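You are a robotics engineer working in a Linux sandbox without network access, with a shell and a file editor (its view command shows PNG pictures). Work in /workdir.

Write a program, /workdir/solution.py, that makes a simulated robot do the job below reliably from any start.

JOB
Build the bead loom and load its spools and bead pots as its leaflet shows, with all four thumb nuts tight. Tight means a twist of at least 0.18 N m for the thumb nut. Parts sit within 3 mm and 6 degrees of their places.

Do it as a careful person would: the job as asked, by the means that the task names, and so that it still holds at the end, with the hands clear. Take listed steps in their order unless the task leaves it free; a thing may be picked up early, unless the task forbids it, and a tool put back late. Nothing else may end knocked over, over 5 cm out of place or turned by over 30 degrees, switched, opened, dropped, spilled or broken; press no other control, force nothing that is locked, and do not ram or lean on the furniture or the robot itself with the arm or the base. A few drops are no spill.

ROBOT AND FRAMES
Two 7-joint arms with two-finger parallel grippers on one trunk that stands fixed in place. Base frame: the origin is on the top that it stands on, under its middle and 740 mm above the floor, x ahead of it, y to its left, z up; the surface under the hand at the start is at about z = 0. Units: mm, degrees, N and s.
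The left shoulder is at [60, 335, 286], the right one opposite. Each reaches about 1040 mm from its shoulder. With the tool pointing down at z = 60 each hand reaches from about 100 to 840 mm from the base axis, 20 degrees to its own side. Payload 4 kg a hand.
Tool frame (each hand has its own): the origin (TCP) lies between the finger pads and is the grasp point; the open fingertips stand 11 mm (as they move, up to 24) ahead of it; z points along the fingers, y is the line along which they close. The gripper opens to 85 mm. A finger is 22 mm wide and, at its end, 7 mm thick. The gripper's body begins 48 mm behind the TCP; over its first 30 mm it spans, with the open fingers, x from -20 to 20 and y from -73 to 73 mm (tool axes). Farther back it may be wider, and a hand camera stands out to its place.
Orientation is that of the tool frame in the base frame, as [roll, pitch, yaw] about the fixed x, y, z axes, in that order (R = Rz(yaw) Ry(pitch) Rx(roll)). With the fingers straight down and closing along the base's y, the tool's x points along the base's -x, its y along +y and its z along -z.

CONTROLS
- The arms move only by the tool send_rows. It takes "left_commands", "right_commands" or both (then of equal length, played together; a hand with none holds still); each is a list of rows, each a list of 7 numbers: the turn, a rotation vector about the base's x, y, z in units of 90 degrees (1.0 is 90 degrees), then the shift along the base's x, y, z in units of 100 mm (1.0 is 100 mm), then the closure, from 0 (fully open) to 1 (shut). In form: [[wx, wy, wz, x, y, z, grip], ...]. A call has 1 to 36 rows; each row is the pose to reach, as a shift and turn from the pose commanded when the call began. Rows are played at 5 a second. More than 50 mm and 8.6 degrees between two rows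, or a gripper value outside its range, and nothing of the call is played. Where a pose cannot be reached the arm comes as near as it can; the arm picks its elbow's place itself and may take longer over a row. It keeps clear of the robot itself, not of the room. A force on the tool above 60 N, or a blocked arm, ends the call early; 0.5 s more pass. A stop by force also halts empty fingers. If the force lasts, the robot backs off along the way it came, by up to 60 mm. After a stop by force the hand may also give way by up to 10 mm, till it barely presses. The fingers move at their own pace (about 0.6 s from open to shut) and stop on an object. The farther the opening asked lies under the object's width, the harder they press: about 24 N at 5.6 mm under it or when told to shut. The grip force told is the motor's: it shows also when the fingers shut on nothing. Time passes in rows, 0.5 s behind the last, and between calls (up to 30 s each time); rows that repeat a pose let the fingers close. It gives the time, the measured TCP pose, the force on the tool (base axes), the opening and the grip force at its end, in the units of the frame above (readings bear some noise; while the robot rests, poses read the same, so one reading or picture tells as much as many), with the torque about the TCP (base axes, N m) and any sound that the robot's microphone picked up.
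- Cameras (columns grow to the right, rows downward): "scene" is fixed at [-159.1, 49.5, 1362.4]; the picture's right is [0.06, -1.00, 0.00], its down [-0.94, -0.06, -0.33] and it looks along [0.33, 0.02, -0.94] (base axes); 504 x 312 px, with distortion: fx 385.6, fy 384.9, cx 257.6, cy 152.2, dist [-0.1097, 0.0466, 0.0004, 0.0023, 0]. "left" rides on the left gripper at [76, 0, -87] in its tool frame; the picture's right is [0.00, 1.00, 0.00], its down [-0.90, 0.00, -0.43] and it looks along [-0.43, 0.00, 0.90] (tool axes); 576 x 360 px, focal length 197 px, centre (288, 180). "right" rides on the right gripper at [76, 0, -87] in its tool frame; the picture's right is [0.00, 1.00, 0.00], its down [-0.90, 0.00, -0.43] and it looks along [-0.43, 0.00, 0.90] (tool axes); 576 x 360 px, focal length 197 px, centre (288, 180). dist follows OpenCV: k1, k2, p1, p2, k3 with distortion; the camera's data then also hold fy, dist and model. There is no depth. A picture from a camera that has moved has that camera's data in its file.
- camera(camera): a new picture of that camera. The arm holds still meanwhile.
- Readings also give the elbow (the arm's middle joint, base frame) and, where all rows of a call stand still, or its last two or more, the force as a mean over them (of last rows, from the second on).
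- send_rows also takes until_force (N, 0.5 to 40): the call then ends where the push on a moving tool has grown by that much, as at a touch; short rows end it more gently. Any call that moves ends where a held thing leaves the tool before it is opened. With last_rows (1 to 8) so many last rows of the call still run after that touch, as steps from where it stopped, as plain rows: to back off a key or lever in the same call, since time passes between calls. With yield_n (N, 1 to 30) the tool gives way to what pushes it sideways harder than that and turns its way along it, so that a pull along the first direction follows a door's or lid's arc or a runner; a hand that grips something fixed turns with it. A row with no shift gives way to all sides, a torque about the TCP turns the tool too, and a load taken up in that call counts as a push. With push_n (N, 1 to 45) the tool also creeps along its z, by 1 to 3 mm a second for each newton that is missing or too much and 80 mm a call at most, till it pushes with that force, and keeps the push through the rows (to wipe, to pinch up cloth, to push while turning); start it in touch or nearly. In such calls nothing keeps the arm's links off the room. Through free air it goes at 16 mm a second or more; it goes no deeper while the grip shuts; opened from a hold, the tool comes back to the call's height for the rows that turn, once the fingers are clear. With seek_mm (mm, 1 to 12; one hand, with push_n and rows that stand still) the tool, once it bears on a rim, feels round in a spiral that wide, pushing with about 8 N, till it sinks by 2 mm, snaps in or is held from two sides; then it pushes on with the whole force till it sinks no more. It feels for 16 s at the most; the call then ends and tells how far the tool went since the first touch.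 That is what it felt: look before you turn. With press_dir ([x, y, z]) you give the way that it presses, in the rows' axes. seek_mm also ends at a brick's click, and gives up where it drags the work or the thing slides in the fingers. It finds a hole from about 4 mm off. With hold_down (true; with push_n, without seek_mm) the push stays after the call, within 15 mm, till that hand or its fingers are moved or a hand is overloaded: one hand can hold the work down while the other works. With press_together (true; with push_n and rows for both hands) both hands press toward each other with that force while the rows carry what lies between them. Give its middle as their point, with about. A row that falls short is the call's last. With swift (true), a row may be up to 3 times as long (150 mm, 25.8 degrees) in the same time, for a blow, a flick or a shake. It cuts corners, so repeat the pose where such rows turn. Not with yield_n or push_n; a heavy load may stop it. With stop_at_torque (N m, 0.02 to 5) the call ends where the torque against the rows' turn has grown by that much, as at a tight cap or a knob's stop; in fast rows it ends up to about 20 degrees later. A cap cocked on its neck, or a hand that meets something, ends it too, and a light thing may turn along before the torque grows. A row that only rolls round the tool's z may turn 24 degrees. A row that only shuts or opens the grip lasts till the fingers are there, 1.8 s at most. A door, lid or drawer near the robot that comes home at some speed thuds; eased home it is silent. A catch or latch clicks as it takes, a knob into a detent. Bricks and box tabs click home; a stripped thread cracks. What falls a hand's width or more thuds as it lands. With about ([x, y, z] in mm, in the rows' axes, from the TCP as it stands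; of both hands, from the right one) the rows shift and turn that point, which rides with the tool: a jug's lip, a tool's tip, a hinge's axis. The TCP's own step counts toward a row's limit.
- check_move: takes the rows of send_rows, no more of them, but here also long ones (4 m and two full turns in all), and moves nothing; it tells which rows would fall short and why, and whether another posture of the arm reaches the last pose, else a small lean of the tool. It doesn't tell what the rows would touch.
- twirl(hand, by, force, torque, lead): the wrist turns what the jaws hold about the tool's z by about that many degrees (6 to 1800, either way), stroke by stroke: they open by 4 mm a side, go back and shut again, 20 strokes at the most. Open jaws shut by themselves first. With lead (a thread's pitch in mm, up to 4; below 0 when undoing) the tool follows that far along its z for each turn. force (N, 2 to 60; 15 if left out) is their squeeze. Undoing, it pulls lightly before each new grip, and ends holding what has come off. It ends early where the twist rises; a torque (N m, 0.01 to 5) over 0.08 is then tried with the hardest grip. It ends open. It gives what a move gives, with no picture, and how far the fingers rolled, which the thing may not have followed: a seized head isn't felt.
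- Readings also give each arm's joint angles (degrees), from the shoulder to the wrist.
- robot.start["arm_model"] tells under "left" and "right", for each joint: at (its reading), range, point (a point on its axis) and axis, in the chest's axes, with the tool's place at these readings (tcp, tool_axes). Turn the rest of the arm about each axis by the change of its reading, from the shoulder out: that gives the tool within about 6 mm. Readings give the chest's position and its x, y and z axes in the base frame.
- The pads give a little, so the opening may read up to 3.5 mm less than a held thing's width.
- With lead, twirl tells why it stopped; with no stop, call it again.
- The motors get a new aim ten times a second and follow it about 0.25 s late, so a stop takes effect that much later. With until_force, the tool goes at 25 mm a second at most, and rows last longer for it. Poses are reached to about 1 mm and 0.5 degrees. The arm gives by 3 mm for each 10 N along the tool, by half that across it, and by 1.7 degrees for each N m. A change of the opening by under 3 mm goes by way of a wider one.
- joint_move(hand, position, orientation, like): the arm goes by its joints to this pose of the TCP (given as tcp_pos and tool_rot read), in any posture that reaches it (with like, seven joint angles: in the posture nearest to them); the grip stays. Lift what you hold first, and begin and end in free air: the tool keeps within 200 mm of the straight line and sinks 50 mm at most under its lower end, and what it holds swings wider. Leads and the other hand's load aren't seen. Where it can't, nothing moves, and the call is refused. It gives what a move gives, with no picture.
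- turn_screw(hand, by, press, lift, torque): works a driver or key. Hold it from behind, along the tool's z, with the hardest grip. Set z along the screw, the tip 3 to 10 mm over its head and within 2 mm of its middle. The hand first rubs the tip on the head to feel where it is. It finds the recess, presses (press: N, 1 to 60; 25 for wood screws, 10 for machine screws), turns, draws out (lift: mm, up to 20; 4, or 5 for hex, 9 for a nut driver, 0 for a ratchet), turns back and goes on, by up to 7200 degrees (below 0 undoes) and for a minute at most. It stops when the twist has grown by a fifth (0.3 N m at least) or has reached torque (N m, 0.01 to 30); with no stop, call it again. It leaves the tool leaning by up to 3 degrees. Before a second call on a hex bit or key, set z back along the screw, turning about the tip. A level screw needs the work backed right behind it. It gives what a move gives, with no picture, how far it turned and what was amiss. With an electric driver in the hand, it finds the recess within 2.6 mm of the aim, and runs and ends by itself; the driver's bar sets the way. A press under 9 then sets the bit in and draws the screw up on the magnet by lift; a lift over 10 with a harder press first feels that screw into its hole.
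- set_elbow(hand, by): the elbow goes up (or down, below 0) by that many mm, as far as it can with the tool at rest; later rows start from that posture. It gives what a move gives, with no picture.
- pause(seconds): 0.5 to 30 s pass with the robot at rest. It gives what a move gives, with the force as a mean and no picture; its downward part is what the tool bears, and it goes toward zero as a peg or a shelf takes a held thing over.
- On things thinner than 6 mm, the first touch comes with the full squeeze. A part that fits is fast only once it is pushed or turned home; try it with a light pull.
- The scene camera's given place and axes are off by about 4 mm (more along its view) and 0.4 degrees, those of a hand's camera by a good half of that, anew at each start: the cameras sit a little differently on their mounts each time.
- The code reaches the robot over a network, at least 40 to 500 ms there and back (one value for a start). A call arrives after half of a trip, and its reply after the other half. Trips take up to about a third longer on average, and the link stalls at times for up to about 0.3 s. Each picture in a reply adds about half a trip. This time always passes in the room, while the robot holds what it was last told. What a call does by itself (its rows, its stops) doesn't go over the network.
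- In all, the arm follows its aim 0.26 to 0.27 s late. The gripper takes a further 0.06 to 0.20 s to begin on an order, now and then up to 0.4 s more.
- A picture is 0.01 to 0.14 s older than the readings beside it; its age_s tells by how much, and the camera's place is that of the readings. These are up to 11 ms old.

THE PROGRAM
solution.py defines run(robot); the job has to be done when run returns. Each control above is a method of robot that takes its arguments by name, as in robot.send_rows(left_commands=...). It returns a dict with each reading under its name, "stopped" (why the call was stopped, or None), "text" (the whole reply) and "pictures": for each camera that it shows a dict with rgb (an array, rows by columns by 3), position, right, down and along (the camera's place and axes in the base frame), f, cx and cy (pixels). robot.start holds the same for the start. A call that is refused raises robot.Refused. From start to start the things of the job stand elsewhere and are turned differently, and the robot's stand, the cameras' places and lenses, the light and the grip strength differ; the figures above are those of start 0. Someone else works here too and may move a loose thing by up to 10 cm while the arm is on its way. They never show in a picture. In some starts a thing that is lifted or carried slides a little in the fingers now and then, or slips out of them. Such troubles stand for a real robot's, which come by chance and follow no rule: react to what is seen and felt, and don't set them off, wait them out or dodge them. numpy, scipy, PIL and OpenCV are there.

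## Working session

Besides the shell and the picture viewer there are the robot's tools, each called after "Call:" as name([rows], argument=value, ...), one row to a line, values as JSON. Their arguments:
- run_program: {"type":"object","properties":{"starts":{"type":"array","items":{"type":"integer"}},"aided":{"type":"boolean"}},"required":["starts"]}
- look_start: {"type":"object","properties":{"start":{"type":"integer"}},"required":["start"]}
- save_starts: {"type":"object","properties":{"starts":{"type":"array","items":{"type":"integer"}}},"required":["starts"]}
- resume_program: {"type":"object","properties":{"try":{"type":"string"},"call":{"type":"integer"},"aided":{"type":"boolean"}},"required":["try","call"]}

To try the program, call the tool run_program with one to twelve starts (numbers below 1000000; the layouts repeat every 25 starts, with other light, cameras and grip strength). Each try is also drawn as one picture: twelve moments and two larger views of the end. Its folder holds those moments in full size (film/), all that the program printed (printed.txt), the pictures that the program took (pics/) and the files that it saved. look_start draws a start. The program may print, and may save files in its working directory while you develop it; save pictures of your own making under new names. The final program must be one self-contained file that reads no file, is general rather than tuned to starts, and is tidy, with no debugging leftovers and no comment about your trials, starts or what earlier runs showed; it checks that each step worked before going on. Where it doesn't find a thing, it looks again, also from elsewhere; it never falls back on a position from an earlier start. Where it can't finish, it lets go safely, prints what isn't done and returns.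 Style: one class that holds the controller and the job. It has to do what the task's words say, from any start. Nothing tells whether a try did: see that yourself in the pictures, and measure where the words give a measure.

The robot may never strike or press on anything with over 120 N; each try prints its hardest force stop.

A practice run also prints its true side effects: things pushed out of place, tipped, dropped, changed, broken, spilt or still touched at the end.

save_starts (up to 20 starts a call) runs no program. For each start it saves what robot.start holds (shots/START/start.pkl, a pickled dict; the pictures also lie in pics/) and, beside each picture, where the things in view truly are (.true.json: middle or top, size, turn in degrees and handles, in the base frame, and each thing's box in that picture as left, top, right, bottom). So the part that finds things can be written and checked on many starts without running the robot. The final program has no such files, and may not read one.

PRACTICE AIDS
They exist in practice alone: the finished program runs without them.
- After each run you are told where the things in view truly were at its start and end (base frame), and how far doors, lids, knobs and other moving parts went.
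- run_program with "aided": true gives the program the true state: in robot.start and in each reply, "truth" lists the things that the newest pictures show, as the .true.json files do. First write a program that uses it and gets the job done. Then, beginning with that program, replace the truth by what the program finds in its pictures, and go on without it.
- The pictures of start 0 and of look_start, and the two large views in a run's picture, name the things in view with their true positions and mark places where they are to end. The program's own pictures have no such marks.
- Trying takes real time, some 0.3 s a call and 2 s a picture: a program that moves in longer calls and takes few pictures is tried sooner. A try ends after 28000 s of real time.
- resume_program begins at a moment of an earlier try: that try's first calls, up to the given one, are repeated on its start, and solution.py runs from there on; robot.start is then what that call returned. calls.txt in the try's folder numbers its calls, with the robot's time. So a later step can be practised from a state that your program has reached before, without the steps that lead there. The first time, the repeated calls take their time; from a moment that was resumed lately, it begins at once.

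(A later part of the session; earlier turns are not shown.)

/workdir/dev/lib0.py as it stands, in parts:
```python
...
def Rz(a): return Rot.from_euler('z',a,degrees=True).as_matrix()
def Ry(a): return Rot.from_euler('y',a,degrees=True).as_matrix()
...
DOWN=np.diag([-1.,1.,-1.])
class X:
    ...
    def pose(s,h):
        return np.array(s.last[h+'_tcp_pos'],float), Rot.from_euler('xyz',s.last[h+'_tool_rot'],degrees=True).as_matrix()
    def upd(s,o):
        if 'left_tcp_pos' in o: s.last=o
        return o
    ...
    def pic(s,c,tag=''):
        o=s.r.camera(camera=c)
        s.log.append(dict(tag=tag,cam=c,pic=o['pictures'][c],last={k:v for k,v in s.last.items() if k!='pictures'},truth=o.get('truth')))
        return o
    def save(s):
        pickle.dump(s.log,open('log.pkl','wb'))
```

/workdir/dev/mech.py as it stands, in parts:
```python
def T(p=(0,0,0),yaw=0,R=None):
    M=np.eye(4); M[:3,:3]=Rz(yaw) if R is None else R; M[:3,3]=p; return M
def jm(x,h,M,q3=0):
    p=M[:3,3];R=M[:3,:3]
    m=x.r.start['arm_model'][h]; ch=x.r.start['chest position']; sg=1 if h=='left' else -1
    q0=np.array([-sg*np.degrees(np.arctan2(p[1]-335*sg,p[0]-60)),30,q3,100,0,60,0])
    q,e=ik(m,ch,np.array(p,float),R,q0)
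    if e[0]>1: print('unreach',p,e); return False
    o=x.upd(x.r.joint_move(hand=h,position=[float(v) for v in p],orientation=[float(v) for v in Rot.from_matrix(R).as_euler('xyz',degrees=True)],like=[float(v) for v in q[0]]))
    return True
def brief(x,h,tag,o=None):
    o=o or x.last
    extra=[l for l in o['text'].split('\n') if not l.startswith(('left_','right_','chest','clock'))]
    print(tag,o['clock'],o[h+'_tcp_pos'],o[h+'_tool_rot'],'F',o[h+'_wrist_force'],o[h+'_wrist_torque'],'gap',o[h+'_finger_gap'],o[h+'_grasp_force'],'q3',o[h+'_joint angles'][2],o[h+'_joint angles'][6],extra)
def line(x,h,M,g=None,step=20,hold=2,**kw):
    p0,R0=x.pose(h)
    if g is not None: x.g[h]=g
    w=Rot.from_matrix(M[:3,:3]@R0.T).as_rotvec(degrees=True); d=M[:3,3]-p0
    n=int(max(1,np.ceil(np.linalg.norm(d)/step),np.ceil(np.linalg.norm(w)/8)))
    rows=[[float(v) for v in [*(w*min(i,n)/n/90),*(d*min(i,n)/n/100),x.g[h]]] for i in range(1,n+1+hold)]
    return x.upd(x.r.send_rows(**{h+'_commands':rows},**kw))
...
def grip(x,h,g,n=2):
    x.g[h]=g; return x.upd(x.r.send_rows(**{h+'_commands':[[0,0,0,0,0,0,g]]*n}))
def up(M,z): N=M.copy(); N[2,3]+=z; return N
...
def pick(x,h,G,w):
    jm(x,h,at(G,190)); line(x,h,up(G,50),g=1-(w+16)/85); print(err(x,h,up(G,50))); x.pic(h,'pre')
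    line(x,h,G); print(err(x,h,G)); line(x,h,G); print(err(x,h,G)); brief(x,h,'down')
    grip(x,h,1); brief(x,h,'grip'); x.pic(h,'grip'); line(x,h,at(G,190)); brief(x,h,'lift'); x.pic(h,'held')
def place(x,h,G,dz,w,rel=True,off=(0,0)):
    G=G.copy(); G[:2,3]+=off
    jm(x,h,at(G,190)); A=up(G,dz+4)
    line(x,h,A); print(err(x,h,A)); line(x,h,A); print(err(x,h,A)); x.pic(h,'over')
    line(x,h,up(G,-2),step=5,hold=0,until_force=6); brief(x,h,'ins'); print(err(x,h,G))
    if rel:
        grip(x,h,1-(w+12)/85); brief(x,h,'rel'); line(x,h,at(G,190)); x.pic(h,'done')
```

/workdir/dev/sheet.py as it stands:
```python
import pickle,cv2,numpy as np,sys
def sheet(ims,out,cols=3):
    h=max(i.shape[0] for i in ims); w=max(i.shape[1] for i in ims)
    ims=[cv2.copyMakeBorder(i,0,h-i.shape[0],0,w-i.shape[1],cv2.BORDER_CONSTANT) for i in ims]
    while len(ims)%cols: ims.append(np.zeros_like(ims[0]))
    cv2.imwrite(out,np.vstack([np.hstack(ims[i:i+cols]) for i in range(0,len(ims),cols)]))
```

View /workdir/shots/1/pics/000_scene.png

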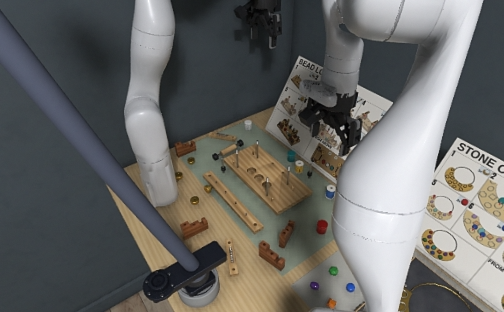

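```bash
cd /workdir; ls v; ls runs/006_start1 runs/005_start1; python3 -c "
import json
for c in ['scene','left','right']:
    print(c, json.dumps(json.load(open('shots/1/pics/000_%s.true.json'%c)))[:3500])
"; python3 -c "
import pickle
s=pickle.load(open('shots/1/start.pkl','rb'))
print(s.keys()); print(s['arm_model'])"
```

```text
a.png
b.png
c.png
d.png
e.png
f.png
g.png
l0.png
leaf1.png
leaf10.png
leaf11.png
leaf2.png
leaf3.png
leaf4.png
leaf5.png
leaf6.png
leaf7.png
leaf8.png
leaf9.png
leafA.png
leafB.png
leafC.png
lefts.png
s0.png
scenes.png
t13.png
t14.png
t16.png
t17.png
runs/005_start1:
calls.txt
film
film.png
log.pkl
pics
printed.txt
solution.py

runs/006_start1:
calls.txt
film
film.png
pics
printed.txt
solution.py
scene {"time_s": 0.0, "things": [{"name": "loom base", "centre": [359.0, 205.0, 47.0], "size": [290.0, 140.0, 94.0], "yaw": -90.0, "tilt": 0, "foot_top_z": [0.0, 94.0], "box": [223, 140, 313, 215]}, {"name": "loom cheek", "centre": [212.0, 472.0, 26.0], "size": [71.0, 16.0, 52.0], "yaw": 0.0, "tilt": 0, "foot_top_z": [0.0, 52.0], "box": [175, 141, 196, 157]}, {"name": "loom cheek", "centre": [73.0, 149.0, 26.0], "size": [71.0, 16.0, 52.0], "yaw": -2.0, "tilt": 0, "foot_top_z": [0.0, 52.0], "box": [180, 217, 209, 240]}, {"name": "loom cheek", "centre": [186.0, -46.0, 26.0], "size": [71.0, 16.0, 52.0], "yaw": -76.0, "tilt": 0, "foot_top_z": [0.0, 52.0], "box": [259, 240, 286, 271]}, {"name": "loom cheek", "centre": [263.0, -13.0, 26.0], "size": [71.0, 16.0, 52.0], "yaw": 27.0, "tilt": 0, "foot_top_z": [0.0, 52.0], "box": [279, 220, 295, 248]}, {"name": "warp roller", "centre": [332.0, 385.0, 12.0], "size": [24.0, 126.0, 24.0], "yaw": -84.0, "tilt": 0, "foot_top_z": [0.0, 24.0], "box": [212, 139, 243, 161]}, {"name": "comb bar", "centre": [361.0, 468.0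, 10.0], "size": [20.0, 104.0, 19.0], "yaw": 38.0, "tilt": 0, "foot_top_z": [0.0, 19.0], "box": [208, 132, 236, 142]}, {"name": "spool pin", "centre": [264.0, 307.0, 31.0], "size": [16.0, 16.0, 62.0], "yaw": 76.0, "tilt": 0, "foot_top_z": [0.0, 62.0], "box": [221, 158, 226, 173]}, {"name": "warp roller", "centre": [451.0, -69.0, 12.0], "size": [24.0, 126.0, 24.0], "yaw": -33.0, "tilt": 0, "foot_top_z": [0.0, 24.0]}, {"name": "comb bar", "centre": [109.0, 23.0, 10.0], "size": [20.0, 104.0, 19.0], "yaw": -25.0, "tilt": 0, "foot_top_z": [0.0, 19.0], "box": [225, 239, 239, 276]}, {"name": "spool pin", "centre": [473.0, 121.0, 31.0], "size": [16.0, 16.0, 62.0], "yaw": 56.0, "tilt": 0, "foot_top_z": [0.0, 62.0], "box": [307, 163, 312, 179]}, {"name": "blue thread spool", "centre": [468.0, 24.0, 18.0], "size": [27.0, 27.0, 36.0], "yaw": 75.0, "tilt": 0, "foot_top_z": [0.0, 36.0], "box": [325, 185, 336, 199]}, {"name": "yellow thread spool", "centre": [467.0, 164.0, 18.0], "size": [27.0, 27.0, 36.0], "yaw": -171.0, "tilt": 0, "foot_top_z": [0.0, 36.0], "box": [295, 160, 303, 174]}, {"name": "red bead pot", "centre": [356.0, -53.0, 16.0], "size": [28.0, 28.0, 31.0], "yaw": -178.0, "tilt": 0, "foot_top_z": [0.0, 31.0], "box": [316, 219, 328, 234]}, {"name": "white bead pot", "centre": [473.0, 462.0, 16.0], "size": [28.0, 28.0, 31.0], "yaw": -42.0, "tilt": 0, "foot_top_z": [0.0, 31.0], "box": [244, 120, 251, 130]}, {"name": "teal bead pot", "centre": [485.0, 223.0, 16.0], "size": [28.0, 28.0, 31.0], "yaw": 9.0, "tilt": 0, "foot_top_z": [0.0, 31.0], "box": [287, 150, 296, 162]}]}
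left {"time_s": 0.0, "things": [{"name": "loom base", "centre": [359.0, 205.0, 47.0], "size": [290.0, 140.0, 94.0], "yaw": -90.0, "tilt": 0, "foot_top_z": [0.0, 94.0], "box": [97, 0, 268, 95]}, {"name": "loom cheek", "centre": [212.0, 472.0, 26.0], "size": [71.0, 16.0, 52.0], "yaw": 0.0, "tilt": 0, "foot_top_z": [0.0, 52.0]}, {"name": "loom cheek", "centre": [73.0, 149.0, 26.0], "size": [71.0, 16.0, 52.0], "yaw": -2.0, "tilt": 0, "foot_top_z": [0.0, 52.0]}, {"name": "loom cheek", "centre": [186.0, -46.0, 26.0], "size": [71.0, 16.0, 52.0], "yaw": -76.0, "tilt": 0, "foot_top_z": [0.0, 52.0]}, {"name": "loom cheek", "centre": [263.0, -13.0, 26.0], "size": [71.0, 16.0, 52.0], "yaw": 27.0, "tilt": 0, "foot_top_z": [0.0, 52.0], "box": [46, 0, 78, 17]}, {"name": "warp roller", "centre": [332.0, 385.0, 12.0], "size": [24.0, 126.0, 24.0], "yaw": -84.0, "tilt": 0, "foot_top_z": [0.0, 24.0], "box": [273, 0, 294, 77]}, {"name": "comb bar", "centre": [361.0, 468.0, 10.0], "size": [20.0, 104.0, 19.0], "yaw": 38.0, "tilt": 0, "foot_top_z": [0.0, 19.0], "box": [303, 31, 354, 80]}, {"name": "spool pin", "centre": [264.0, 307.0, 31.0], "size": [16.0, 16.0, 62.0], "yaw": 76.0, "tilt": 0, "foot_top_z": [0.0, 62.0]}, {"name": "warp roller", "centre": [451.0, -69.0, 12.0], "size": [24.0, 126.0, 24.0], "yaw": -33.0, "tilt": 0, "foot_top_z": [0.0, 24.0], "box": [30, 83, 105, 127]}, {"name": "comb bar", "centre": [109.0, 23.0, 10.0], "size": [20.0, 104.0, 19.0], "yaw": -25.0, "tilt": 0, "foot_top_z": [0.0, 19.0]}, {"name": "spool pin", "centre": [473.0, 121.0, 31.0], "size": [16.0, 16.0, 62.0], "yaw": 56.0, "tilt": 0, "foot_top_z": [0.0, 62.0], "box": [146, 113, 167, 122]}, {"name": "blue thread spool", "centre": [468.0, 24.0, 18.0], "size": [27.0, 27.0, 36.0], "yaw": 75.0, "tilt": 0, "foot_top_z":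 [0.0, 36.0], "box": [101, 107, 128, 123]}, {"name": "yellow thread spool", "centre": [467.0, 164.0, 18.0], "size": [27.0, 27.0, 36.0], "yaw": -171.0, "tilt": 0, "foot_top_z": [0.0, 36.0], "box": [169, 107, 191, 122]}, {"name": "red bead pot", "centre": [356.0, -53.0, 16.0], "size": [28.0, 28.0, 31.0], "yaw": -178.0, "tilt": 0, "foot_top_z": [0.0, 31.0], "box": [35, 42, 69, 62]}, {"name": "white bead pot", "centre": [473.0, 462.0, 16.0], "size": [28.0, 28.0, 31.0], "yaw": -42.0, "tilt": 0, "foot_top_z": [0.0, 31.0], "box": [313, 110, 329, 125]}, {"name": "teal bead pot", "centre": [485.0, 223.0, 16.0], "size": [28.0, 28.0, 31.0], "yaw": 9.0, "tilt": 0, "foot_top_z": [0.0, 31.0], "box": [201, 115, 219, 131]}]}
right {"time_s": 0.0, "things": [{"name": "loom base", "centre": [359.0, 205.0, 47.0], "size": [290.0, 140.0, 94.0], "yaw": -90.0, "tilt": 0, "foot_top_z": [0.0, 94.0], "box": [322, 78, 520, 162]}, {"name": "loom cheek", "centre": [212.0, 472.0, 26.0], "size": [71.0, 16.0, 52.0], "yaw": 0.0, "tilt": 0, "foot_top_z": [0.0, 52.0]}, {"name": "loom cheek", "centre": [73.0, 149.0, 26.0], "size": [71.0, 16.0, 52.0], "yaw": -2.0, "tilt": 0, "foot_top_z": [0.0, 52.0]}, {"name": "loom cheek", "centre": [186.0, -46.0, 26.0], "size": [71.0, 16.0, 52.0], "yaw": -76.0, "tilt": 0, "foot_top_z": [0.0, 52.0], "box": [232, 0, 273, 11]}, {"name": "loom cheek", "centre": [263.0, -13.0, 26.0], "size": [71.0, 16.0, 52.0], "yaw": 27.0, "tilt": 0, "foot_top_z": [0.0, 52.0], "box": [265, 24, 299, 85]}, {"name": "warp roller", "centre": [332.0, 385.0, 12.0], "size": [24.0, 126.0, 24.0], "yaw": -84.0, "tilt": 0, "foot_top_z": [0.0, 24.0], "box": [497, 64, 547, 146]}, {"name": "comb bar", "centre": [361.0, 468.0, 10.0], "size": [20.0, 104.0, 19.0], "yaw": 38.0, "tilt": 0, "foot_top_z": [0.0,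 19.0], "box": [518, 104, 576, 147]}, {"name": "spool pin", "centre": [264.0, 307.0, 31.0], "size": [16.0, 16.0, 62.0], "yaw": 76.0, "tilt": 0, "foot_top_z": [0.0, 62.0], "box": [482, 53, 528, 66]}, {"name": "warp roller", "centre": [451.0, -69.0, 12.0], "size": [24.0, 126.0, 24.0], "yaw": -33.0, "tilt": 0, "foot_top_z": [0.0, 24.0], "box": [223, 149, 285, 192]}, {"name": "comb bar", "centre": [109.0, 23.0, 10.0], "size": [20.0, 104.0, 19.0], "yaw": -25.0, "tilt": 0, "foot_top_z": [0.0, 19.0]}, {"name": "spool pin", "centre": [473.0, 121.0, 31.0], "size": [16.0, 16.0, 62.0], "yaw": 56.0, "tilt": 0, "foot_top_z": [0.0, 62.0], "box": [347, 178, 361, 196]}, {"name": "blue thread spool", "centre": [468.0, 24.0, 18.0], "size": [27.0, 27.0, 36.0], "yaw": 75.0, "tilt": 0, "foot_top_z": [0.0, 36.0], "box": [296, 171, 311, 192]}, {"name": "yellow thread spool", "centre": [467.0, 164.0, 18.0], "size": [27.0, 27.0, 36.0], "yaw": -171.0, "tilt": 0, "foot_top_z": [0.0, 36.0], "box": [365, 171, 386, 191]}, {"name": "red bead pot", "centre": [356.0, -53.0, 16.0], "size": [28.0, 28.0, 31.0], "yaw": -178.0, "tilt": 0, "foot_top_z": [0.0, 31.0], "box": [251, 112, 270, 132]}, {"name": "white bead pot", "centre": [473.0, 462.0, 16.0], "size": [28.0, 28.0, 31.0], "yaw": -42.0, "tilt": 0, "foot_top_z": [0.0, 31.0], "box": [509, 173, 541, 193]}, {"name": "teal bead pot", "centre": [485.0, 223.0, 16.0], "size": [28.0, 28.0, 31.0], "yaw": 9.0, "tilt": 0, "foot_top_z": [0.0, 31.0], "box": [392, 179, 414, 198]}]}
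dict_keys(['stopped', 'text', 'clock', 'left_tcp_pos', 'left_tool_rot', 'left_wrist_force', 'left_wrist_torque', 'left_finger_gap', 'left_grasp_force', 'left_joint angles', 'left_elbow', 'right_tcp_pos', 'right_tool_rot', 'right_wrist_force', 'right_wrist_torque', 'right_finger_gap', 'right_grasp_force', 'right_joint angles', 'right_elbow', 'chest position', 'chest axes', 'pictures', 'arm_model'])
{'left': {'at': [14.98, 17.47, 34.09, 76.45, -9.68, 88.94, -161.96], 'range': [[-175.0, 175.0], [-126.0, 126.0], [-175.0, 175.0], [2.0, 145.0], [-175.0, 175.0], [-117.0, 117.0], [-175.0, 175.0]], 'point': [[60.0, 330.0, -128.3], [61.4, 335.2, 0.0], [124.0, 325.0, 200.7], [187.0, 302.7, 400.3], [387.1, 361.3, 395.4], [487.8, 393.9, 393.5], [487.9, 393.7, 226.0]], 'axis': [[0.0, 0.0, -1.0], [0.2585, 0.966, 0.0], [0.29, -0.0776, 0.9539], [-0.3023, 0.9383, 0.1682], [0.9507, 0.3096, -0.0183], [-0.3096, 0.9509, 0.0001], [0.0002, 0.0001, -1.0]], 'slides': [False, False, False, False, False, False, False], 'tcp': [487.9, 393.8, 84.0], 'tool_axes': [[-1.0, 0.0, -0.0002], [0.0, 1.0, 0.0001], [0.0002, 0.0001, -1.0]]}, 'right': {'at': [45.04, 21.16, -0.59, 86.11, 0.22, 72.72, 134.34], 'range': [[-175.0, 175.0], [-126.0, 126.0], [-175.0, 175.0], [2.0, 145.0], [-175.0, 175.0], [-117.0, 117.0], [-175.0, 175.0]], 'point': [[60.0, -330.0, -128.3], [63.8, -333.8, 0.0], [122.0, -284.6, 196.2], [171.1, -226.4, 392.4], [305.7, -79.6, 330.6], [376.2, -7.1, 299.1], [376.1, -7.0, 131.6]], 'axis': [[0.0, 0.0, 1.0], [-0.7076, 0.7066, 0.0], [-0.2551, -0.2554, -0.9326], [-0.7143, 0.6998, 0.0037], [-0.6675, -0.6829, 0.297], [-0.7151, 0.699, 0.0], [0.0, 0.0, 1.0]], 'slides': [False, False, False, False, False, False, False], 'tcp': [376.1, -7.0, -10.4], 'tool_axes': [[-1.0, 0.0, 0.0], [0.0, 1.0, 0.0], [0.0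, 0.0, -1.0]]}}
```

```bash
cd /workdir; cat > dev/e4.py <<'EOF'
def run(robot):
    x=X(robot); h='left'; B=T([359,205,0],-90); D=T(R=DOWN); F=T(yaw=180)
    print(robot.start.keys())
    robot.start['arm_model']=AM
    jm(x,h,T([300,520-100,400],R=Rz(-90)@DOWN))
    brief(x,h,'parked'); print(x.last['left_joint angles'],x.last['left_elbow'])
    h='right'
    for yaw in (90,0,180,-90):
      for tgt in ([124,245,190],[124,245,28],[160,200,190]):
        p0,R0=x.pose(h); R=Rz(yaw)@DOWN
        w=Rot.from_matrix(R@R0.T).as_rotvec(degrees=True)
        o=robot.check_move(right_commands=[[float(v) for v in [*(w/90),*((np.array(tgt)-p0)/100),0]]])
        print(yaw,tgt,o['text'][:600])
EOF
python3 - <<'EOF'
import pickle
s=pickle.load(open('/workdir/shots/1/start.pkl','rb'))
open('/workdir/dev/am1.py','w').write('AM='+repr(s['arm_model'])+'\n')
EOF
cat dev/lib0.py dev/kin0.py dev/mech.py dev/am1.py dev/e4.py > solution.py
```

```text
(no output)
```

Call:
resume_program(try="006_start1", call=70)

```text
start 1: the program ran to its end; ended at 165 s after 13 calls; force stops 0; side effects: none; picture: runs/007_start1/film.png
truly, at the start (base frame, mm): loom base middle [359.0, 205.0, 47.0], turned -90.0 degrees; loom cheek middle [212.0, 472.0, 26.0], turned 0.0 degrees; loom cheek middle [73.0, 149.0, 26.0], turned -2.0 degrees; loom cheek middle [186.0, -46.0, 26.0], turned -76.0 degrees; loom cheek middle [263.0, -13.0, 26.0], turned 27.0 degrees; warp roller middle [332.0, 385.0, 12.0], turned -84.0 degrees; comb bar middle [361.0, 468.0, 10.0], turned 38.0 degrees; spool pin middle [264.0, 307.0, 31.0], turned 76.0 degrees; warp roller middle [451.0, -69.0, 12.0], turned -33.0 degrees; comb bar middle [109.0, 23.0, 10.0], turned -25.0 degrees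; spool pin middle [473.0, 121.0, 31.0], turned 56.0 degrees; blue thread spool middle [468.0, 24.0, 18.0], turned 75.0 degrees; yellow thread spool middle [467.0, 164.0, 18.0], turned -171.0 degrees; red bead pot middle [356.0, -53.0, 16.0], turned -178.0 degrees; white bead pot middle [473.0, 462.0, 16.0], turned -42.0 degrees; teal bead pot middle [485.0, 223.0, 16.0], turned 9.0 degrees
truly, at the end (base frame, mm): loom base middle [359.0, 205.0, 47.0], turned -90.0 degrees; loom cheek middle [212.0, 472.0, 26.0], turned 0.0 degrees; loom cheek middle [73.0, 149.0, 26.0], turned -2.0 degrees; loom cheek middle [304.0, 102.0, 44.0], turned -90.0 degrees; loom cheek middle [385.0, 102.0, 44.0], turned -90.0 degrees; warp roller middle [344.0, 83.0, 44.0], turned -90.0 degrees; comb bar middle [345.0, 127.0, 80.0], turned -89.0 degrees; spool pin middle [264.0, 307.0, 31.0], turned 76.0 degrees; warp roller middle [451.0, -69.0, 12.0], turned -33.0 degrees; comb bar middle [109.0, 23.0, 10.0], turned -25.0 degrees; spool pin middle [473.0, 121.0, 31.0], turned 56.0 degrees; blue thread spool middle [468.0, 24.0, 18.0], turned 75.0 degrees; yellow thread spool middle [467.0, 164.0, 18.0], turned -171.0 degrees; red bead pot middle [356.0, -53.0, 16.0], turned -178.0 degrees; white bead pot middle [473.0, 462.0, 16.0], turned -42.0 degrees; teal bead pot middle [485.0, 223.0, 16.0], turned 9.0 degrees
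.4, 316.1, 702.5]
90 [124, 245, 190] right hand would fall short: row 1 (row 1: the arm would meet the other arm; short by 9.0 mm and 1.0 degrees; no clear posture reaches the last pose from here; it does with the tool turned by [0.0, 15.0, 0.0] degrees about the base axes)
90 [124, 245, 28] right hand would fall short: row 1 (row 1: the arm would meet the other arm; short by 8.0 mm and 1.0 degrees; another posture of the arm reaches the last pose)
90 [160, 200, 190] every row is in reach
0 [124, 245, 190] right hand would fall short: row 1 (row 1: the arm would meet the robot's body; short by 290.0 mm and 14.0 degrees; no clear posture reaches the last pose from here; it does with the tool turned by [0.0, 15.0, 0.0] degrees about the base axes)
0 [124, 245, 28] right hand would fall short: row 1 (row 1: the arm would meet the robot's body; short by 306.0 mm and 14.0 degrees; no clear posture reaches the last pose from here; it does with the tool turned by [11.0, 11.0, 0.0] degrees about the base axes)
0 [160, 200, 190] right hand would fall short: row 1 (row 1: the arm would meet the robot's body; short by 239.0 mm and 13.0 degrees; another posture of the arm reaches the last pose)
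180 [124, 245, 190] right hand would fall short: row 1 (row 1: the arm would meet the other arm; short by 10.0 mm and 2.0 degrees; no clear posture reaches the last pose from here; it does with the tool turned by [0.0, 15.0, 0.0] degrees about the base axes)
180 [124, 245, 28] right hand would fall short: row 1 (row 1: the arm would meet the other arm; short by 8.0 mm and 2.0 degrees; no clear posture reaches the last pose from here; it does with the tool turned by [0.0, 15.0, 0.0] degrees about the base axes)
180 [160, 200, 190] every row is in reach
-90 [124, 245, 190] right hand would fall short: row 1 (row 1: joint 6, 7 at its end (1 is at the shoulder); short by 353.0 mm and 67.0 degrees; no clear posture reaches the last pose from here; it does with the tool turned by [0.0, 15.0, 0.0] degrees about the base axes)
-90 [124, 245, 28] right hand would fall short: row 1 (row 1: joint 6, 7 at its end (1 is at the shoulder); short by 370.0 mm and 65.0 degrees; no clear posture reaches the last pose from here; it does with the tool turned by [0.0, 15.0, 0.0] degrees about the base axes)
-90 [160, 200, 190] right hand would fall short: row 1 (row 1: joint 6, 7 at its end (1 is at the shoulder); short by 310.0 mm and 65.0 degrees; another posture of the arm reaches the last pose)
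```

```bash
cd /workdir; python3 - <<'EOF'
import pickle,numpy as np,cv2
s=pickle.load(open('shots/1/start.pkl','rb'))
p=s['pictures']['scene']
print({k:v for k,v in p.items() if k!='rgb'})
K=np.array([[p['f'],0,p['cx']],[0,p.get('fy',p['f']),p['cy']],[0,0,1]])
for uv in [(191,161),(194,200),(209,189),(193,177)]:
    n=cv2.undistortPoints(np.array([[uv]],float),K,np.array(p['dist']))[0,0]
    d=n[0]*np.array(p['right'])+n[1]*np.array(p['down'])+np.array(p['along']); o=np.array(p['position'])
    print(uv,o+d*(10-o[2])/d[2])
L=pickle.load(open('runs/005_start1/log.pkl','rb'))
for i,e in enumerate(L): print(i,e['tag'],e['cam'],e['last'][e['cam']+'_tcp_pos'],e['last'][e['cam']+'_tool_rot'])
EOF
```

```text
{'position': array([-112. , -392.8,  742.7]), 'right': array([ 0.8026, -0.5966,  0.    ]), 'down': array([-0.3814, -0.5131, -0.7689]), 'along': array([ 0.4587,  0.6171, -0.6393]), 'f': 327.9, 'cx': 257.6, 'cy': 152.2, 'fy': 327.4, 'dist': array([-0.1097,  0.0466,  0.0004,  0.0023,  0.    ]), 'model': 'radial', 'age_s': 0.024}
(191, 161) [203.69720432 412.13823348  10.        ]
(194, 200) [127.29401087 248.30074344  10.        ]
(209, 189) [186.79682295 261.13951241  10.        ]
(193, 177) [172.0438414  338.25191707  10.        ]
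0 [359, 205, 14],0,250,0 left [372.2, 205.1, 168.9] [179.8, 0.1, -179.7]
1 [359, 205, 14],-60,250,0 left [366.0, 193.4, 168.4] [179.9, -0.1, 119.9]
2 [359, 205, 14],-120,250,0 left [352.5, 193.3, 168.8] [-179.9, -0.1, 60.3]
3 [359, 205, 14],180,250,0 left [345.6, 205.0, 168.9] [-179.8, -0.1, 0.2]
4 [359, 205, 14],120,250,0 left [352.2, 216.7, 168.7] [-180.0, 0.1, -59.9]
5 [359, 205, 14],60,250,0 left [365.4, 216.9, 168.6] [-179.9, 0.1, -120.0]
6 [359, 130, 14],0,215,0 left [381.6, 130.0, 135.2] [179.8, -0.1, -179.7]
7 [359, 130, 14],-90,215,0 left [358.8, 107.7, 134.7] [179.8, 0.0, 89.7]
8 [359, 130, 14],180,215,0 left [337.2, 129.7, 135.2] [-180.0, 0.0, 0.3]
9 [359, 130, 14],90,215,0 left [358.9, 152.2, 134.9] [-179.9, 0.0, -90.0]
10 [359, 280, 14],90,215,0 left [358.9, 302.3, 135.1] [-179.9, 0.0, -90.0]
11 [359, 280, 14],180,215,0 left [336.7, 279.7, 135.0] [-180.0, 0.1, 0.0]
12 [359, 280, 14],-90,215,0 left [359.2, 258.0, 135.0] [179.8, -0.1, 90.0]
13 [359, 280, 14],0,215,0 left [380.7, 279.8, 135.0] [-179.9, 0.0, -179.8]
14 [473, 121, 20],0,180,0 left [503.8, 121.0, 107.4] [-179.9, 0.0, -179.8]
15 [473, 121, 20],-70,180,0 left [483.5, 91.8, 107.0] [179.8, 0.1, 109.7]
16 [473, 121, 20],180,180,0 left [442.1, 121.1, 107.3] [-179.9, -0.1, 0.0]
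17 [473, 121, 20],100,180,0 left [467.3, 151.4, 106.9] [-179.8, 0.1, -79.7]
18 [467, 190, 20],0,180,0 left [497.8, 190.5, 106.9] [-179.9, 0.0, -180.0]
19 [467, 190, 20],-70,180,0 left [477.3, 160.8, 107.5] [179.8, 0.0, 109.7]
20 [467, 190, 20],180,180,0 left [435.6, 189.5, 107.2] [-179.9, -0.1, -0.1]
21 [467, 190, 20],100,180,0 left [461.8, 220.2, 107.1] [-179.8, 0.0, -80.0]
22 [361, 468, 10],0,180,0 left [391.7, 468.3, 97.4] [-179.8, 0.1, -180.0]
23 [361, 468, 10],-70,180,0 left [371.9, 439.1, 97.3] [180.0, 0.1, 110.0]
24 [361, 468, 10],180,180,0 left [330.3, 468.1, 96.9] [180.0, 0.0, 0.1]
25 [361, 468, 10],100,180,0 left [354.1, 496.0, 97.2] [-179.8, 0.7, -80.1]
26 [332, 385, 10],0,215,0 left [354.2, 385.0, 131.3] [180.0, 0.0, 179.8]
27 [332, 385, 10],-70,215,0 left [339.6, 363.9, 130.6] [180.0, 0.0, 110.1]
28 [332, 385, 10],180,215,0 left [310.0, 385.2, 131.6] [-179.8, 0.1, 0.2]
29 [332, 385, 10],100,215,0 left [327.5, 406.6, 131.0] [-179.9, 0.1, -79.9]
30 [263, -13, 30],0,170,0 right [296.8, -12.9, 107.4] [-180.0, 0.0, -180.0]
31 [263, -13, 30],90,170,0 right [263.2, 20.0, 107.2] [-179.8, 0.0, -89.9]
32 [263, -13, 30],180,170,0 right [229.4, -13.2, 107.5] [180.0, 0.0, 0.0]
33 [263, -13, 30],-90,170,0 right [263.2, -45.8, 107.4] [179.9, -0.1, 90.0]
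34 [186, -46, 30],0,170,0 right [219.7, -46.1, 107.2] [179.9, 0.1, -179.9]
35 [186, -46, 30],90,170,0 right [186.0, -12.2, 107.6] [180.0, 0.1, -89.9]
36 [186, -46, 30],180,170,0 right [152.6, -46.1, 107.6] [180.0, 0.1, -0.2]
37 [186, -46, 30],-90,170,0 right [186.0, -79.4, 107.5] [-180.0, -0.1, 89.9]
38 [356, -53, 20],0,170,0 right [389.1, -53.1, 97.6] [-179.7, 0.1, 179.8]
39 [356, -53, 20],90,170,0 right [355.9, -20.3, 97.3] [-179.9, 0.1, -90.1]
40 [356, -53, 20],180,170,0 right [322.2, -53.3, 97.6] [180.0, 0.1, -0.1]
41 [356, -53, 20],-90,170,0 right [356.2, -85.9, 97.4] [179.9, 0.0, 89.9]
42 [451, -69, 10],0,170,0 right [484.3, -68.8, 87.7] [-179.8, 0.1, 179.9]
43 [451, -69, 10],90,170,0 right [451.0, -35.9, 87.2] [-179.9, 0.1, -89.7]
44 [451, -69, 10],180,170,0 right [417.6, -68.6, 87.6] [179.9, 0.0, 0.1]
45 [451, -69, 10],-90,170,0 right [451.0, -102.5, 87.5] [179.8, 0.0, 89.7]
46 [219, 205, 10],0,170,0 right [252.3, 205.1, 87.4] [-179.9, 0.1, 179.7]
47 [219, 205, 10],90,170,0 right [218.7, 238.7, 87.3] [-179.8, 0.0, -89.7]
48 [219, 205, 10],180,170,0 right [185.4, 205.2, 87.6] [-180.0, 0.1, 0.1]
49 [219, 205, 10],-90,170,0 right [219.1, 171.2, 87.6] [179.8, -0.1, 89.8]
50 [359, 205, 14],0,250,0 right [372.3, 205.1, 169.1] [179.9, -0.2, 180.0]
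51 [359, 205, 14],-60,250,0 right [366.0, 193.7, 168.8] [-179.9, -0.2, 120.3]
52 [359, 205, 14],-120,250,0 right [352.4, 193.0, 168.7] [-179.8, 0.0, 60.1]
53 [359, 205, 14],180,250,0 right [345.3, 204.7, 168.7] [-180.0, 0.0, 0.1]
54 [359, 205, 14],120,250,0 right [352.3, 216.2, 168.5] [-180.0, -0.1, -59.9]
55 [359, 205, 14],60,250,0 right [365.4, 216.7, 169.0] [-180.0, 0.1, -120.0]
```

View /workdir/runs/007_start1/film.png

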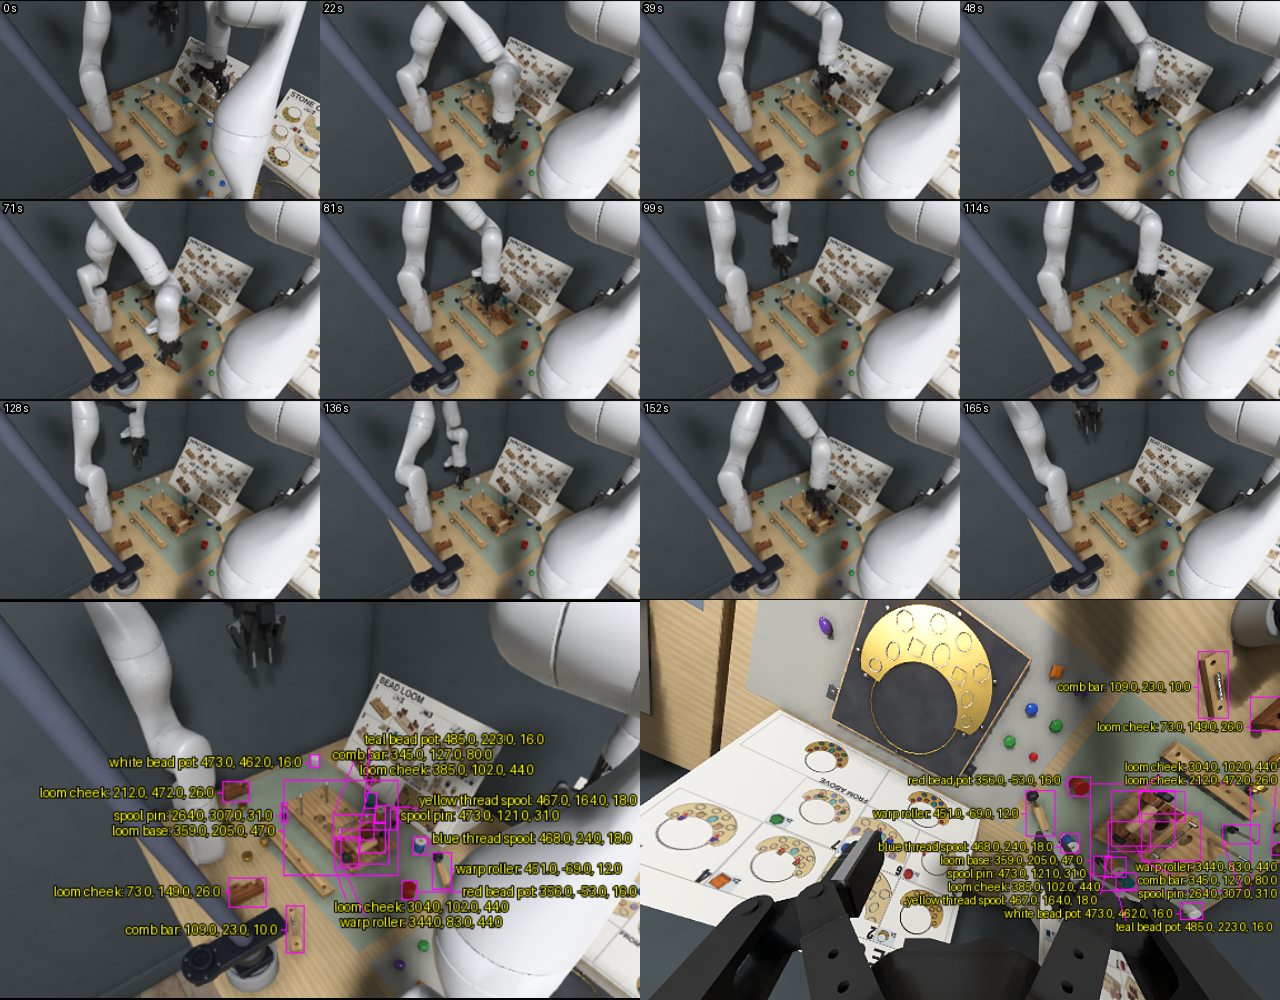

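```bash
cd /workdir; cat > dev/e4.py <<'EOF'
def run(robot):
    x=X(robot); h='left'; B=T([359,205,0],-90); D=T(R=DOWN); F=T(yaw=180)
    robot.start['arm_model']=AM
    jm(x,h,T([300,420,400],R=Rz(-90)@DOWN))
    h='right'
    G=T([123.8,245.2,0])@T([0,0,10])@T(R=Ry(20))@T([0,0,18])@T(yaw=180)@D
    jm(x,h,T([200,200,190],R=G[:3,:3])); line(x,h,G@T([0,0,-60]),g=1-44/85); x.pic(h,'pre'); line(x,h,G); brief(x,h,'down')
    grip(x,h,1); brief(x,h,'grip'); line(x,h,G@T([0,0,-160])); x.pic(h,'held')
    S=T([200-123.8,50-245.2,0])@G
    line(x,h,up(S,150)); line(x,h,up(S,6)); line(x,h,up(S,-2),step=5,hold=0,until_force=4); brief(x,h,'set'); grip(x,h,1-44/85); line(x,h,S@T([0,0,-60])); x.pic(h,'set')
    g=T([0,0,30],0)@D
    pick(x,h,T([200,50,0],90)@g,26); place(x,h,B@T([78,-54,91],180)@g,3,26,rel=False)
    for i in range(4):
        o=x.upd(robot.twirl(hand=h,by=720,force=15,torque=0.25,lead=1.0)); brief(x,h,'twirl'); 
        x.pic(h,'tw')
        if i==0: print(o.keys())
    line(x,h,up(T(*x.pose(h)[:1],R=x.pose(h)[1]),80),g=0.4); x.pic(h,'end')
    x.save()
EOF
cat dev/lib0.py dev/kin0.py dev/mech.py dev/am1.py dev/e4.py > solution.py
```

```text
(no output)
```

Call:
resume_program(try="006_start1", call=70)

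```text
start 1: the program ran to its end; ended at 227 s after 38 calls; force stops 1, the hardest at 60 N; side effects: none; picture: runs/008_start1/film.png
truly, at the start (base frame, mm): loom base middle [359.0, 205.0, 47.0], turned -90.0 degrees; loom cheek middle [212.0, 472.0, 26.0], turned 0.0 degrees; loom cheek middle [73.0, 149.0, 26.0], turned -2.0 degrees; loom cheek middle [186.0, -46.0, 26.0], turned -76.0 degrees; loom cheek middle [263.0, -13.0, 26.0], turned 27.0 degrees; warp roller middle [332.0, 385.0, 12.0], turned -84.0 degrees; comb bar middle [361.0, 468.0, 10.0], turned 38.0 degrees; spool pin middle [264.0, 307.0, 31.0], turned 76.0 degrees; warp roller middle [451.0, -69.0, 12.0], turned -33.0 degrees; comb bar middle [109.0, 23.0, 10.0], turned -25.0 degrees; spool pin middle [473.0, 121.0, 31.0], turned 56.0 degrees; blue thread spool middle [468.0, 24.0, 18.0], turned 75.0 degrees; yellow thread spool middle [467.0, 164.0, 18.0], turned -171.0 degrees; red bead pot middle [356.0, -53.0, 16.0], turned -178.0 degrees; white bead pot middle [473.0, 462.0, 16.0], turned -42.0 degrees; teal bead pot middle [485.0, 223.0, 16.0], turned 9.0 degrees
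truly, at the end (base frame, mm): loom base middle [359.0, 205.0, 47.0], turned -90.0 degrees; loom cheek middle [212.0, 472.0, 26.0], turned 0.0 degrees; loom cheek middle [73.0, 149.0, 26.0], turned -2.0 degrees; loom cheek middle [304.0, 102.0, 44.0], turned -90.0 degrees; loom cheek middle [385.0, 102.0, 44.0], turned -90.0 degrees; warp roller middle [344.0, 83.0, 44.0], turned -90.0 degrees; comb bar middle [345.0, 127.0, 80.0], turned -89.0 degrees; spool pin middle [264.0, 307.0, 31.0], turned 76.0 degrees; warp roller middle [451.0, -69.0, 12.0], turned -33.0 degrees; comb bar middle [109.0, 23.0, 10.0], turned -25.0 degrees; spool pin middle [473.0, 121.0, 31.0], turned 56.0 degrees; blue thread spool middle [468.0, 24.0, 18.0], turned 75.0 degrees; yellow thread spool middle [467.0, 164.0, 18.0], turned -171.0 degrees; red bead pot middle [356.0, -53.0, 16.0], turned -178.0 degrees; white bead pot middle [473.0, 462.0, 16.0], turned -42.0 degrees; teal bead pot middle [485.0, 223.0, 16.0], turned 9.0 degrees
ol's z of: [70.0, -360.0]"]
grip 203.4 [199.1, 52.9, 37.7] [179.6, 0.3, -89.6] F [-1.0, -0.9, 2.1] [-0.01, 0.01, -0.02] gap 0.1 16.5 q3 2.5 -155.4 ["right joints allow a turn about the tool's z of: [60.0, -360.0]", 'stops so far: 1, the hardest at 60 N', 'stopped in row 1 (right hand): the force on the tool passed its limit at 60 N (the readings are from after the stop); the commanded pose is now the measured one']
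lift 206.6 [201.1, 50.2, 191.1] [-179.9, 0.4, -90.1] F [0.0, -0.5, -0.7] [-0.01, 0.0, 0.01] gap 0.1 17.4 q3 5.4 -157.2 ["right joints allow a turn about the tool's z of: [60.0, -360.0]", 'stops so far: 1, the hardest at 60 N']
(array([-0.5,  0. ,  0.9]), array([ 0. , -0.1,  0. ]))
(array([ 0.5, -0.6,  0.1]), array([ 0. , -0.1,  0. ]))
ins 214.0 [303.8, 126.2, 118.0] [-180.0, 0.0, -90.0] F [0.7, -0.1, -0.2] [0.03, 0.01, -0.02] gap 0.1 17.0 q3 1.6 -150.8 ["right joints allow a turn about the tool's z of: [70.0, -360.0]", 'stops so far: 1, the hardest at 60 N']
(array([-1.2, -0.8, -3. ]), array([ 0., -0.,  0.]))
twirl 216.3 [303.9, 126.3, 118.5] [-179.9, 0.0, -90.0] F [-0.4, 0.3, -0.6] [0.03, -0.01, -0.01] gap 0.1 16.9 q3 1.6 -150.8 ['stops so far: 1, the hardest at 60 N', 'fingers rolled: 0.0', 'strokes: 0', 'stopped: the jaws are shut, and hold nothing']
dict_keys(['stopped', 'text', 'clock', 'left_tcp_pos', 'left_tool_rot', 'left_wrist_force', 'left_mean force', 'left_wrist_torque', 'left_finger_gap', 'left_grasp_force', 'left_joint angles', 'left_elbow', 'right_tcp_pos', 'right_tool_rot', 'right_wrist_force', 'right_mean force', 'right_wrist_torque', 'right_finger_gap', 'right_grasp_force', 'right_joint angles', 'right_elbow', 'chest position', 'chest axes', 'stops so far', 'fingers rolled', 'strokes', 'pictures'])
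twirl 219.0 [303.9, 126.3, 118.5] [-179.9, 0.0, -90.0] F [-0.1, 0.1, 0.2] [0.0, -0.03, 0.01] gap 0.1 17.8 q3 1.6 -150.8 ['stops so far: 1, the hardest at 60 N', 'fingers rolled: 0.0', 'strokes: 0', 'stopped: the jaws are shut, and hold nothing']
twirl 221.7 [304.0, 126.3, 118.5] [-179.9, 0.0, -90.0] F [-0.7, -0.1, -0.3] [-0.01, 0.01, -0.02] gap 0.1 17.6 q3 1.6 -150.8 ['stops so far: 1, the hardest at 60 N', 'fingers rolled: 0.0', 'strokes: 0', 'stopped: the jaws are shut, and hold nothing']
twirl 224.4 [303.9, 126.3, 118.5] [-179.9, 0.0, -90.0] F [0.4, 0.1, 0.4] [0.02, -0.02, -0.01] gap 0.1 17.0 q3 1.6 -150.8 ['stops so far: 1, the hardest at 60 N', 'fingers rolled: 0.0', 'strokes: 0', 'stopped: the jaws are shut, and hold nothing']
```

```bash
cd /workdir; cut -c1-330 runs/008_start1/printed.txt | head -20; ls runs/008_start1/pics; cd dev; python3 - <<'EOF'
import pickle,cv2,numpy as np
from sheet import sheet
L=pickle.load(open('../runs/008_start1/log.pkl','rb'))
sheet([np.ascontiguousarray(e['pic']['rgb'][::-1,::-1,::-1]) for e in L[:6]],'../v/a.png',3)
EOF
```

```text
down 172.6 [129.0, 244.8, 28.1] [-179.8, 19.6, 0.0] F [-0.1, -0.2, -0.4] [-0.01, -0.01, -0.02] gap 43.9 0.0 q3 -2.6 -62.1 ["right joints allow a turn about the tool's z of: [130.0, -110.0]"]
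grip 174.2 [129.1, 244.9, 28.2] [-179.8, 19.6, 0.0] F [-0.2, -0.2, 0.2] [0.02, -0.01, -0.02] gap 25.6 21.5 q3 -2.6 -62.1 ["right joints allow a turn about the tool's z of: [130.0, -110.0]"]
set 184.7 [206.8, 49.7, 40.0] [-179.7, 20.3, 0.1] F [0.0, -0.8, 2.5] [0.02, 0.0, -0.03] gap 25.6 22.1 q3 -3.5 -40.3 ["right joints allow a turn about the tool's z of: [170.0, -290.0]", "stopped in row 2 (right hand): the force on the tool changed by as much as was asked; the commanded pose now lies on the row's line, as far alon
(array([-0.3,  0.8, -0.6]), array([0.1, 0.2, 0.2]))
(array([3.2, 1.5, 4.6]), array([-0. , -0.9, -0.6]))
(array([1.1, 1.1, 5.1]), array([ 0.4, -1. , -0. ]))
down 202.0 [201.1, 51.1, 35.1] [-179.0, 0.4, -90.0] F [3.4, -2.8, 20.7] [-0.01, -0.59, -0.14] gap 44.1 5.2 q3 3.8 -156.8 ["right joints allow a turn about the tool's z of: [70.0, -360.0]"]
grip 203.4 [199.1, 52.9, 37.7] [179.6, 0.3, -89.6] F [-1.0, -0.9, 2.1] [-0.01, 0.01, -0.02] gap 0.1 16.5 q3 2.5 -155.4 ["right joints allow a turn about the tool's z of: [60.0, -360.0]", 'stops so far: 1, the hardest at 60 N', 'stopped in row 1 (right hand): the force on the tool passed its limit at 60 N (the readings are from a
lift 206.6 [201.1, 50.2, 191.1] [-179.9, 0.4, -90.1] F [0.0, -0.5, -0.7] [-0.01, 0.0, 0.01] gap 0.1 17.4 q3 5.4 -157.2 ["right joints allow a turn about the tool's z of: [60.0, -360.0]", 'stops so far: 1, the hardest at 60 N']
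(array([-0.5,  0. ,  0.9]), array([ 0. , -0.1,  0. ]))
(array([ 0.5, -0.6,  0.1]), array([ 0. , -0.1,  0. ]))
ins 214.0 [303.8, 126.2, 118.0] [-180.0, 0.0, -90.0] F [0.7, -0.1, -0.2] [0.03, 0.01, -0.02] gap 0.1 17.0 q3 1.6 -150.8 ["right joints allow a turn about the tool's z of: [70.0, -360.0]", 'stops so far: 1, the hardest at 60 N']
(array([-1.2, -0.8, -3. ]), array([ 0., -0.,  0.]))
twirl 216.3 [303.9, 126.3, 118.5] [-179.9, 0.0, -90.0] F [-0.4, 0.3, -0.6] [0.03, -0.01, -0.01] gap 0.1 16.9 q3 1.6 -150.8 ['stops so far: 1, the hardest at 60 N', 'fingers rolled: 0.0', 'strokes: 0', 'stopped: the jaws are shut, and hold nothing']
dict_keys(['stopped', 'text', 'clock', 'left_tcp_pos', 'left_tool_rot', 'left_wrist_force', 'left_mean force', 'left_wrist_torque', 'left_finger_gap', 'left_grasp_force', 'left_joint angles', 'left_elbow', 'right_tcp_pos', 'right_tool_rot', 'right_wrist_force', 'right_mean force', 'right_wrist_torque', 'right_finger_gap', 'right
twirl 219.0 [303.9, 126.3, 118.5] [-179.9, 0.0, -90.0] F [-0.1, 0.1, 0.2] [0.0, -0.03, 0.01] gap 0.1 17.8 q3 1.6 -150.8 ['stops so far: 1, the hardest at 60 N', 'fingers rolled: 0.0', 'strokes: 0', 'stopped: the jaws are shut, and hold nothing']
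twirl 221.7 [304.0, 126.3, 118.5] [-179.9, 0.0, -90.0] F [-0.7, -0.1, -0.3] [-0.01, 0.01, -0.02] gap 0.1 17.6 q3 1.6 -150.8 ['stops so far: 1, the hardest at 60 N', 'fingers rolled: 0.0', 'strokes: 0', 'stopped: the jaws are shut, and hold nothing']
twirl 224.4 [303.9, 126.3, 118.5] [-179.9, 0.0, -90.0] F [0.4, 0.1, 0.4] [0.02, -0.02, -0.01] gap 0.1 17.0 q3 1.6 -150.8 ['stops so far: 1, the hardest at 60 N', 'fingers rolled: 0.0', 'strokes: 0', 'stopped: the jaws are shut, and hold nothing']
095_right.json
095_right.png
100_right.json
100_right.png
107_right.json
107_right.png
111_right.json
111_right.png
115_right.json
115_right.png
117_right.json
117_right.png
122_right.json
122_right.png
125_right.json
125_right.png
127_right.json
127_right.png
130_right.json
130_right.png
132_right.json
132_right.png
134_right.json
134_right.png
```

View /workdir/v/a.png

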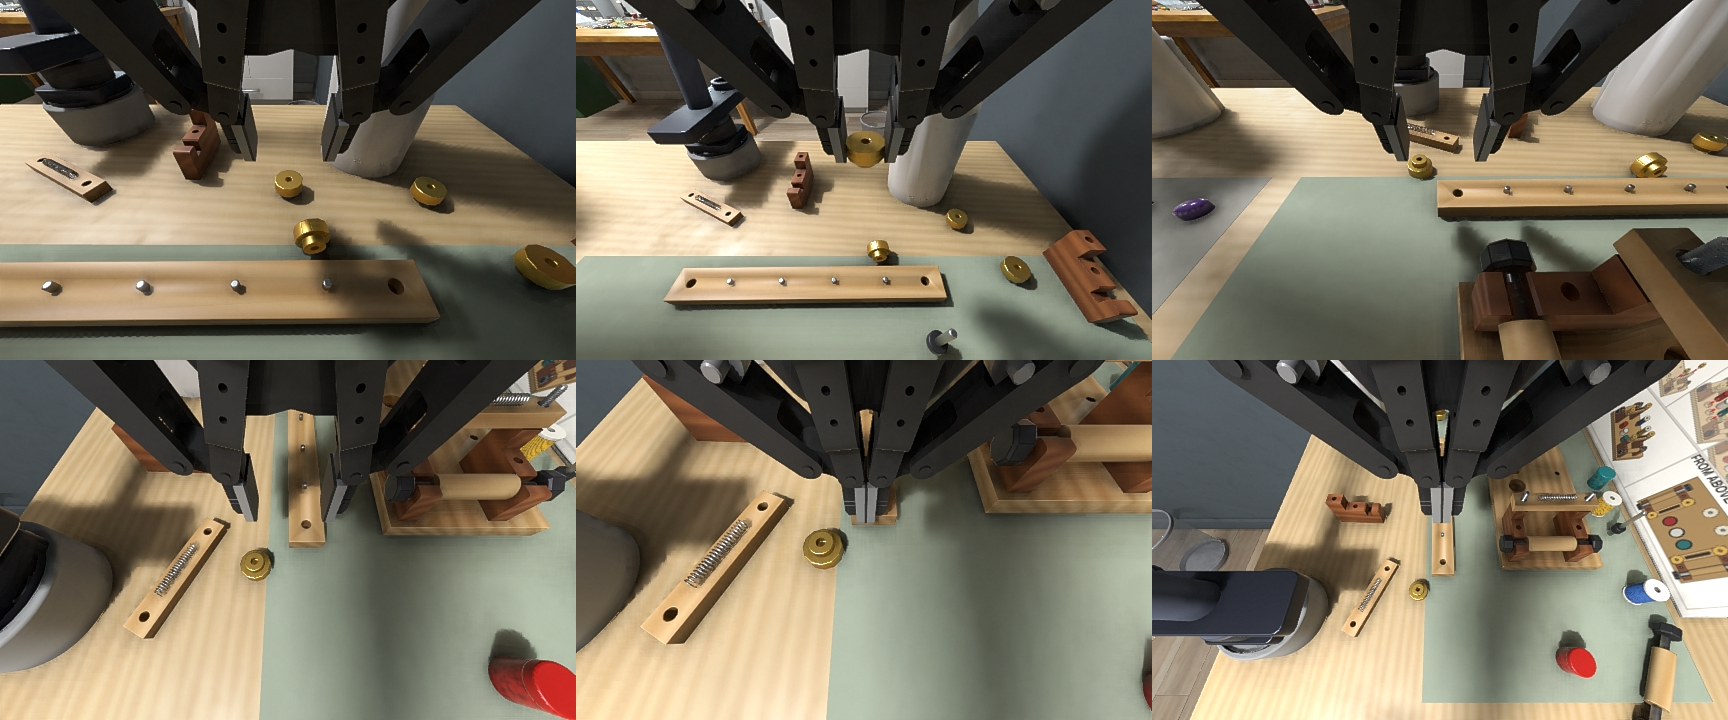

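```bash
cd /workdir; sed -i 's/S=T(\[200-123.8,50-245.2,0\])/S=T([250-123.8,-25-245.2,0])/; s/T(\[200,50,0\],90)/T([250,-25,0],90)/' dev/e4.py
sed -i "s/extra=\[l for l in o\['text'\].split('\\\\n') if not l.startswith(('left_','right_','chest','clock'))\]/extra=[l[:150] for l in o['text'].split('\\\\n') if not l.startswith(('left','right','chest','clock','stops so'))]/" dev/mech.py; grep extra= dev/mech.py
cat dev/lib0.py dev/kin0.py dev/mech.py dev/am1.py dev/e4.py > solution.py
```

```text
    extra=[l[:150] for l in o['text'].split('\n') if not l.startswith(('left','right','chest','clock','stops so'))]
```

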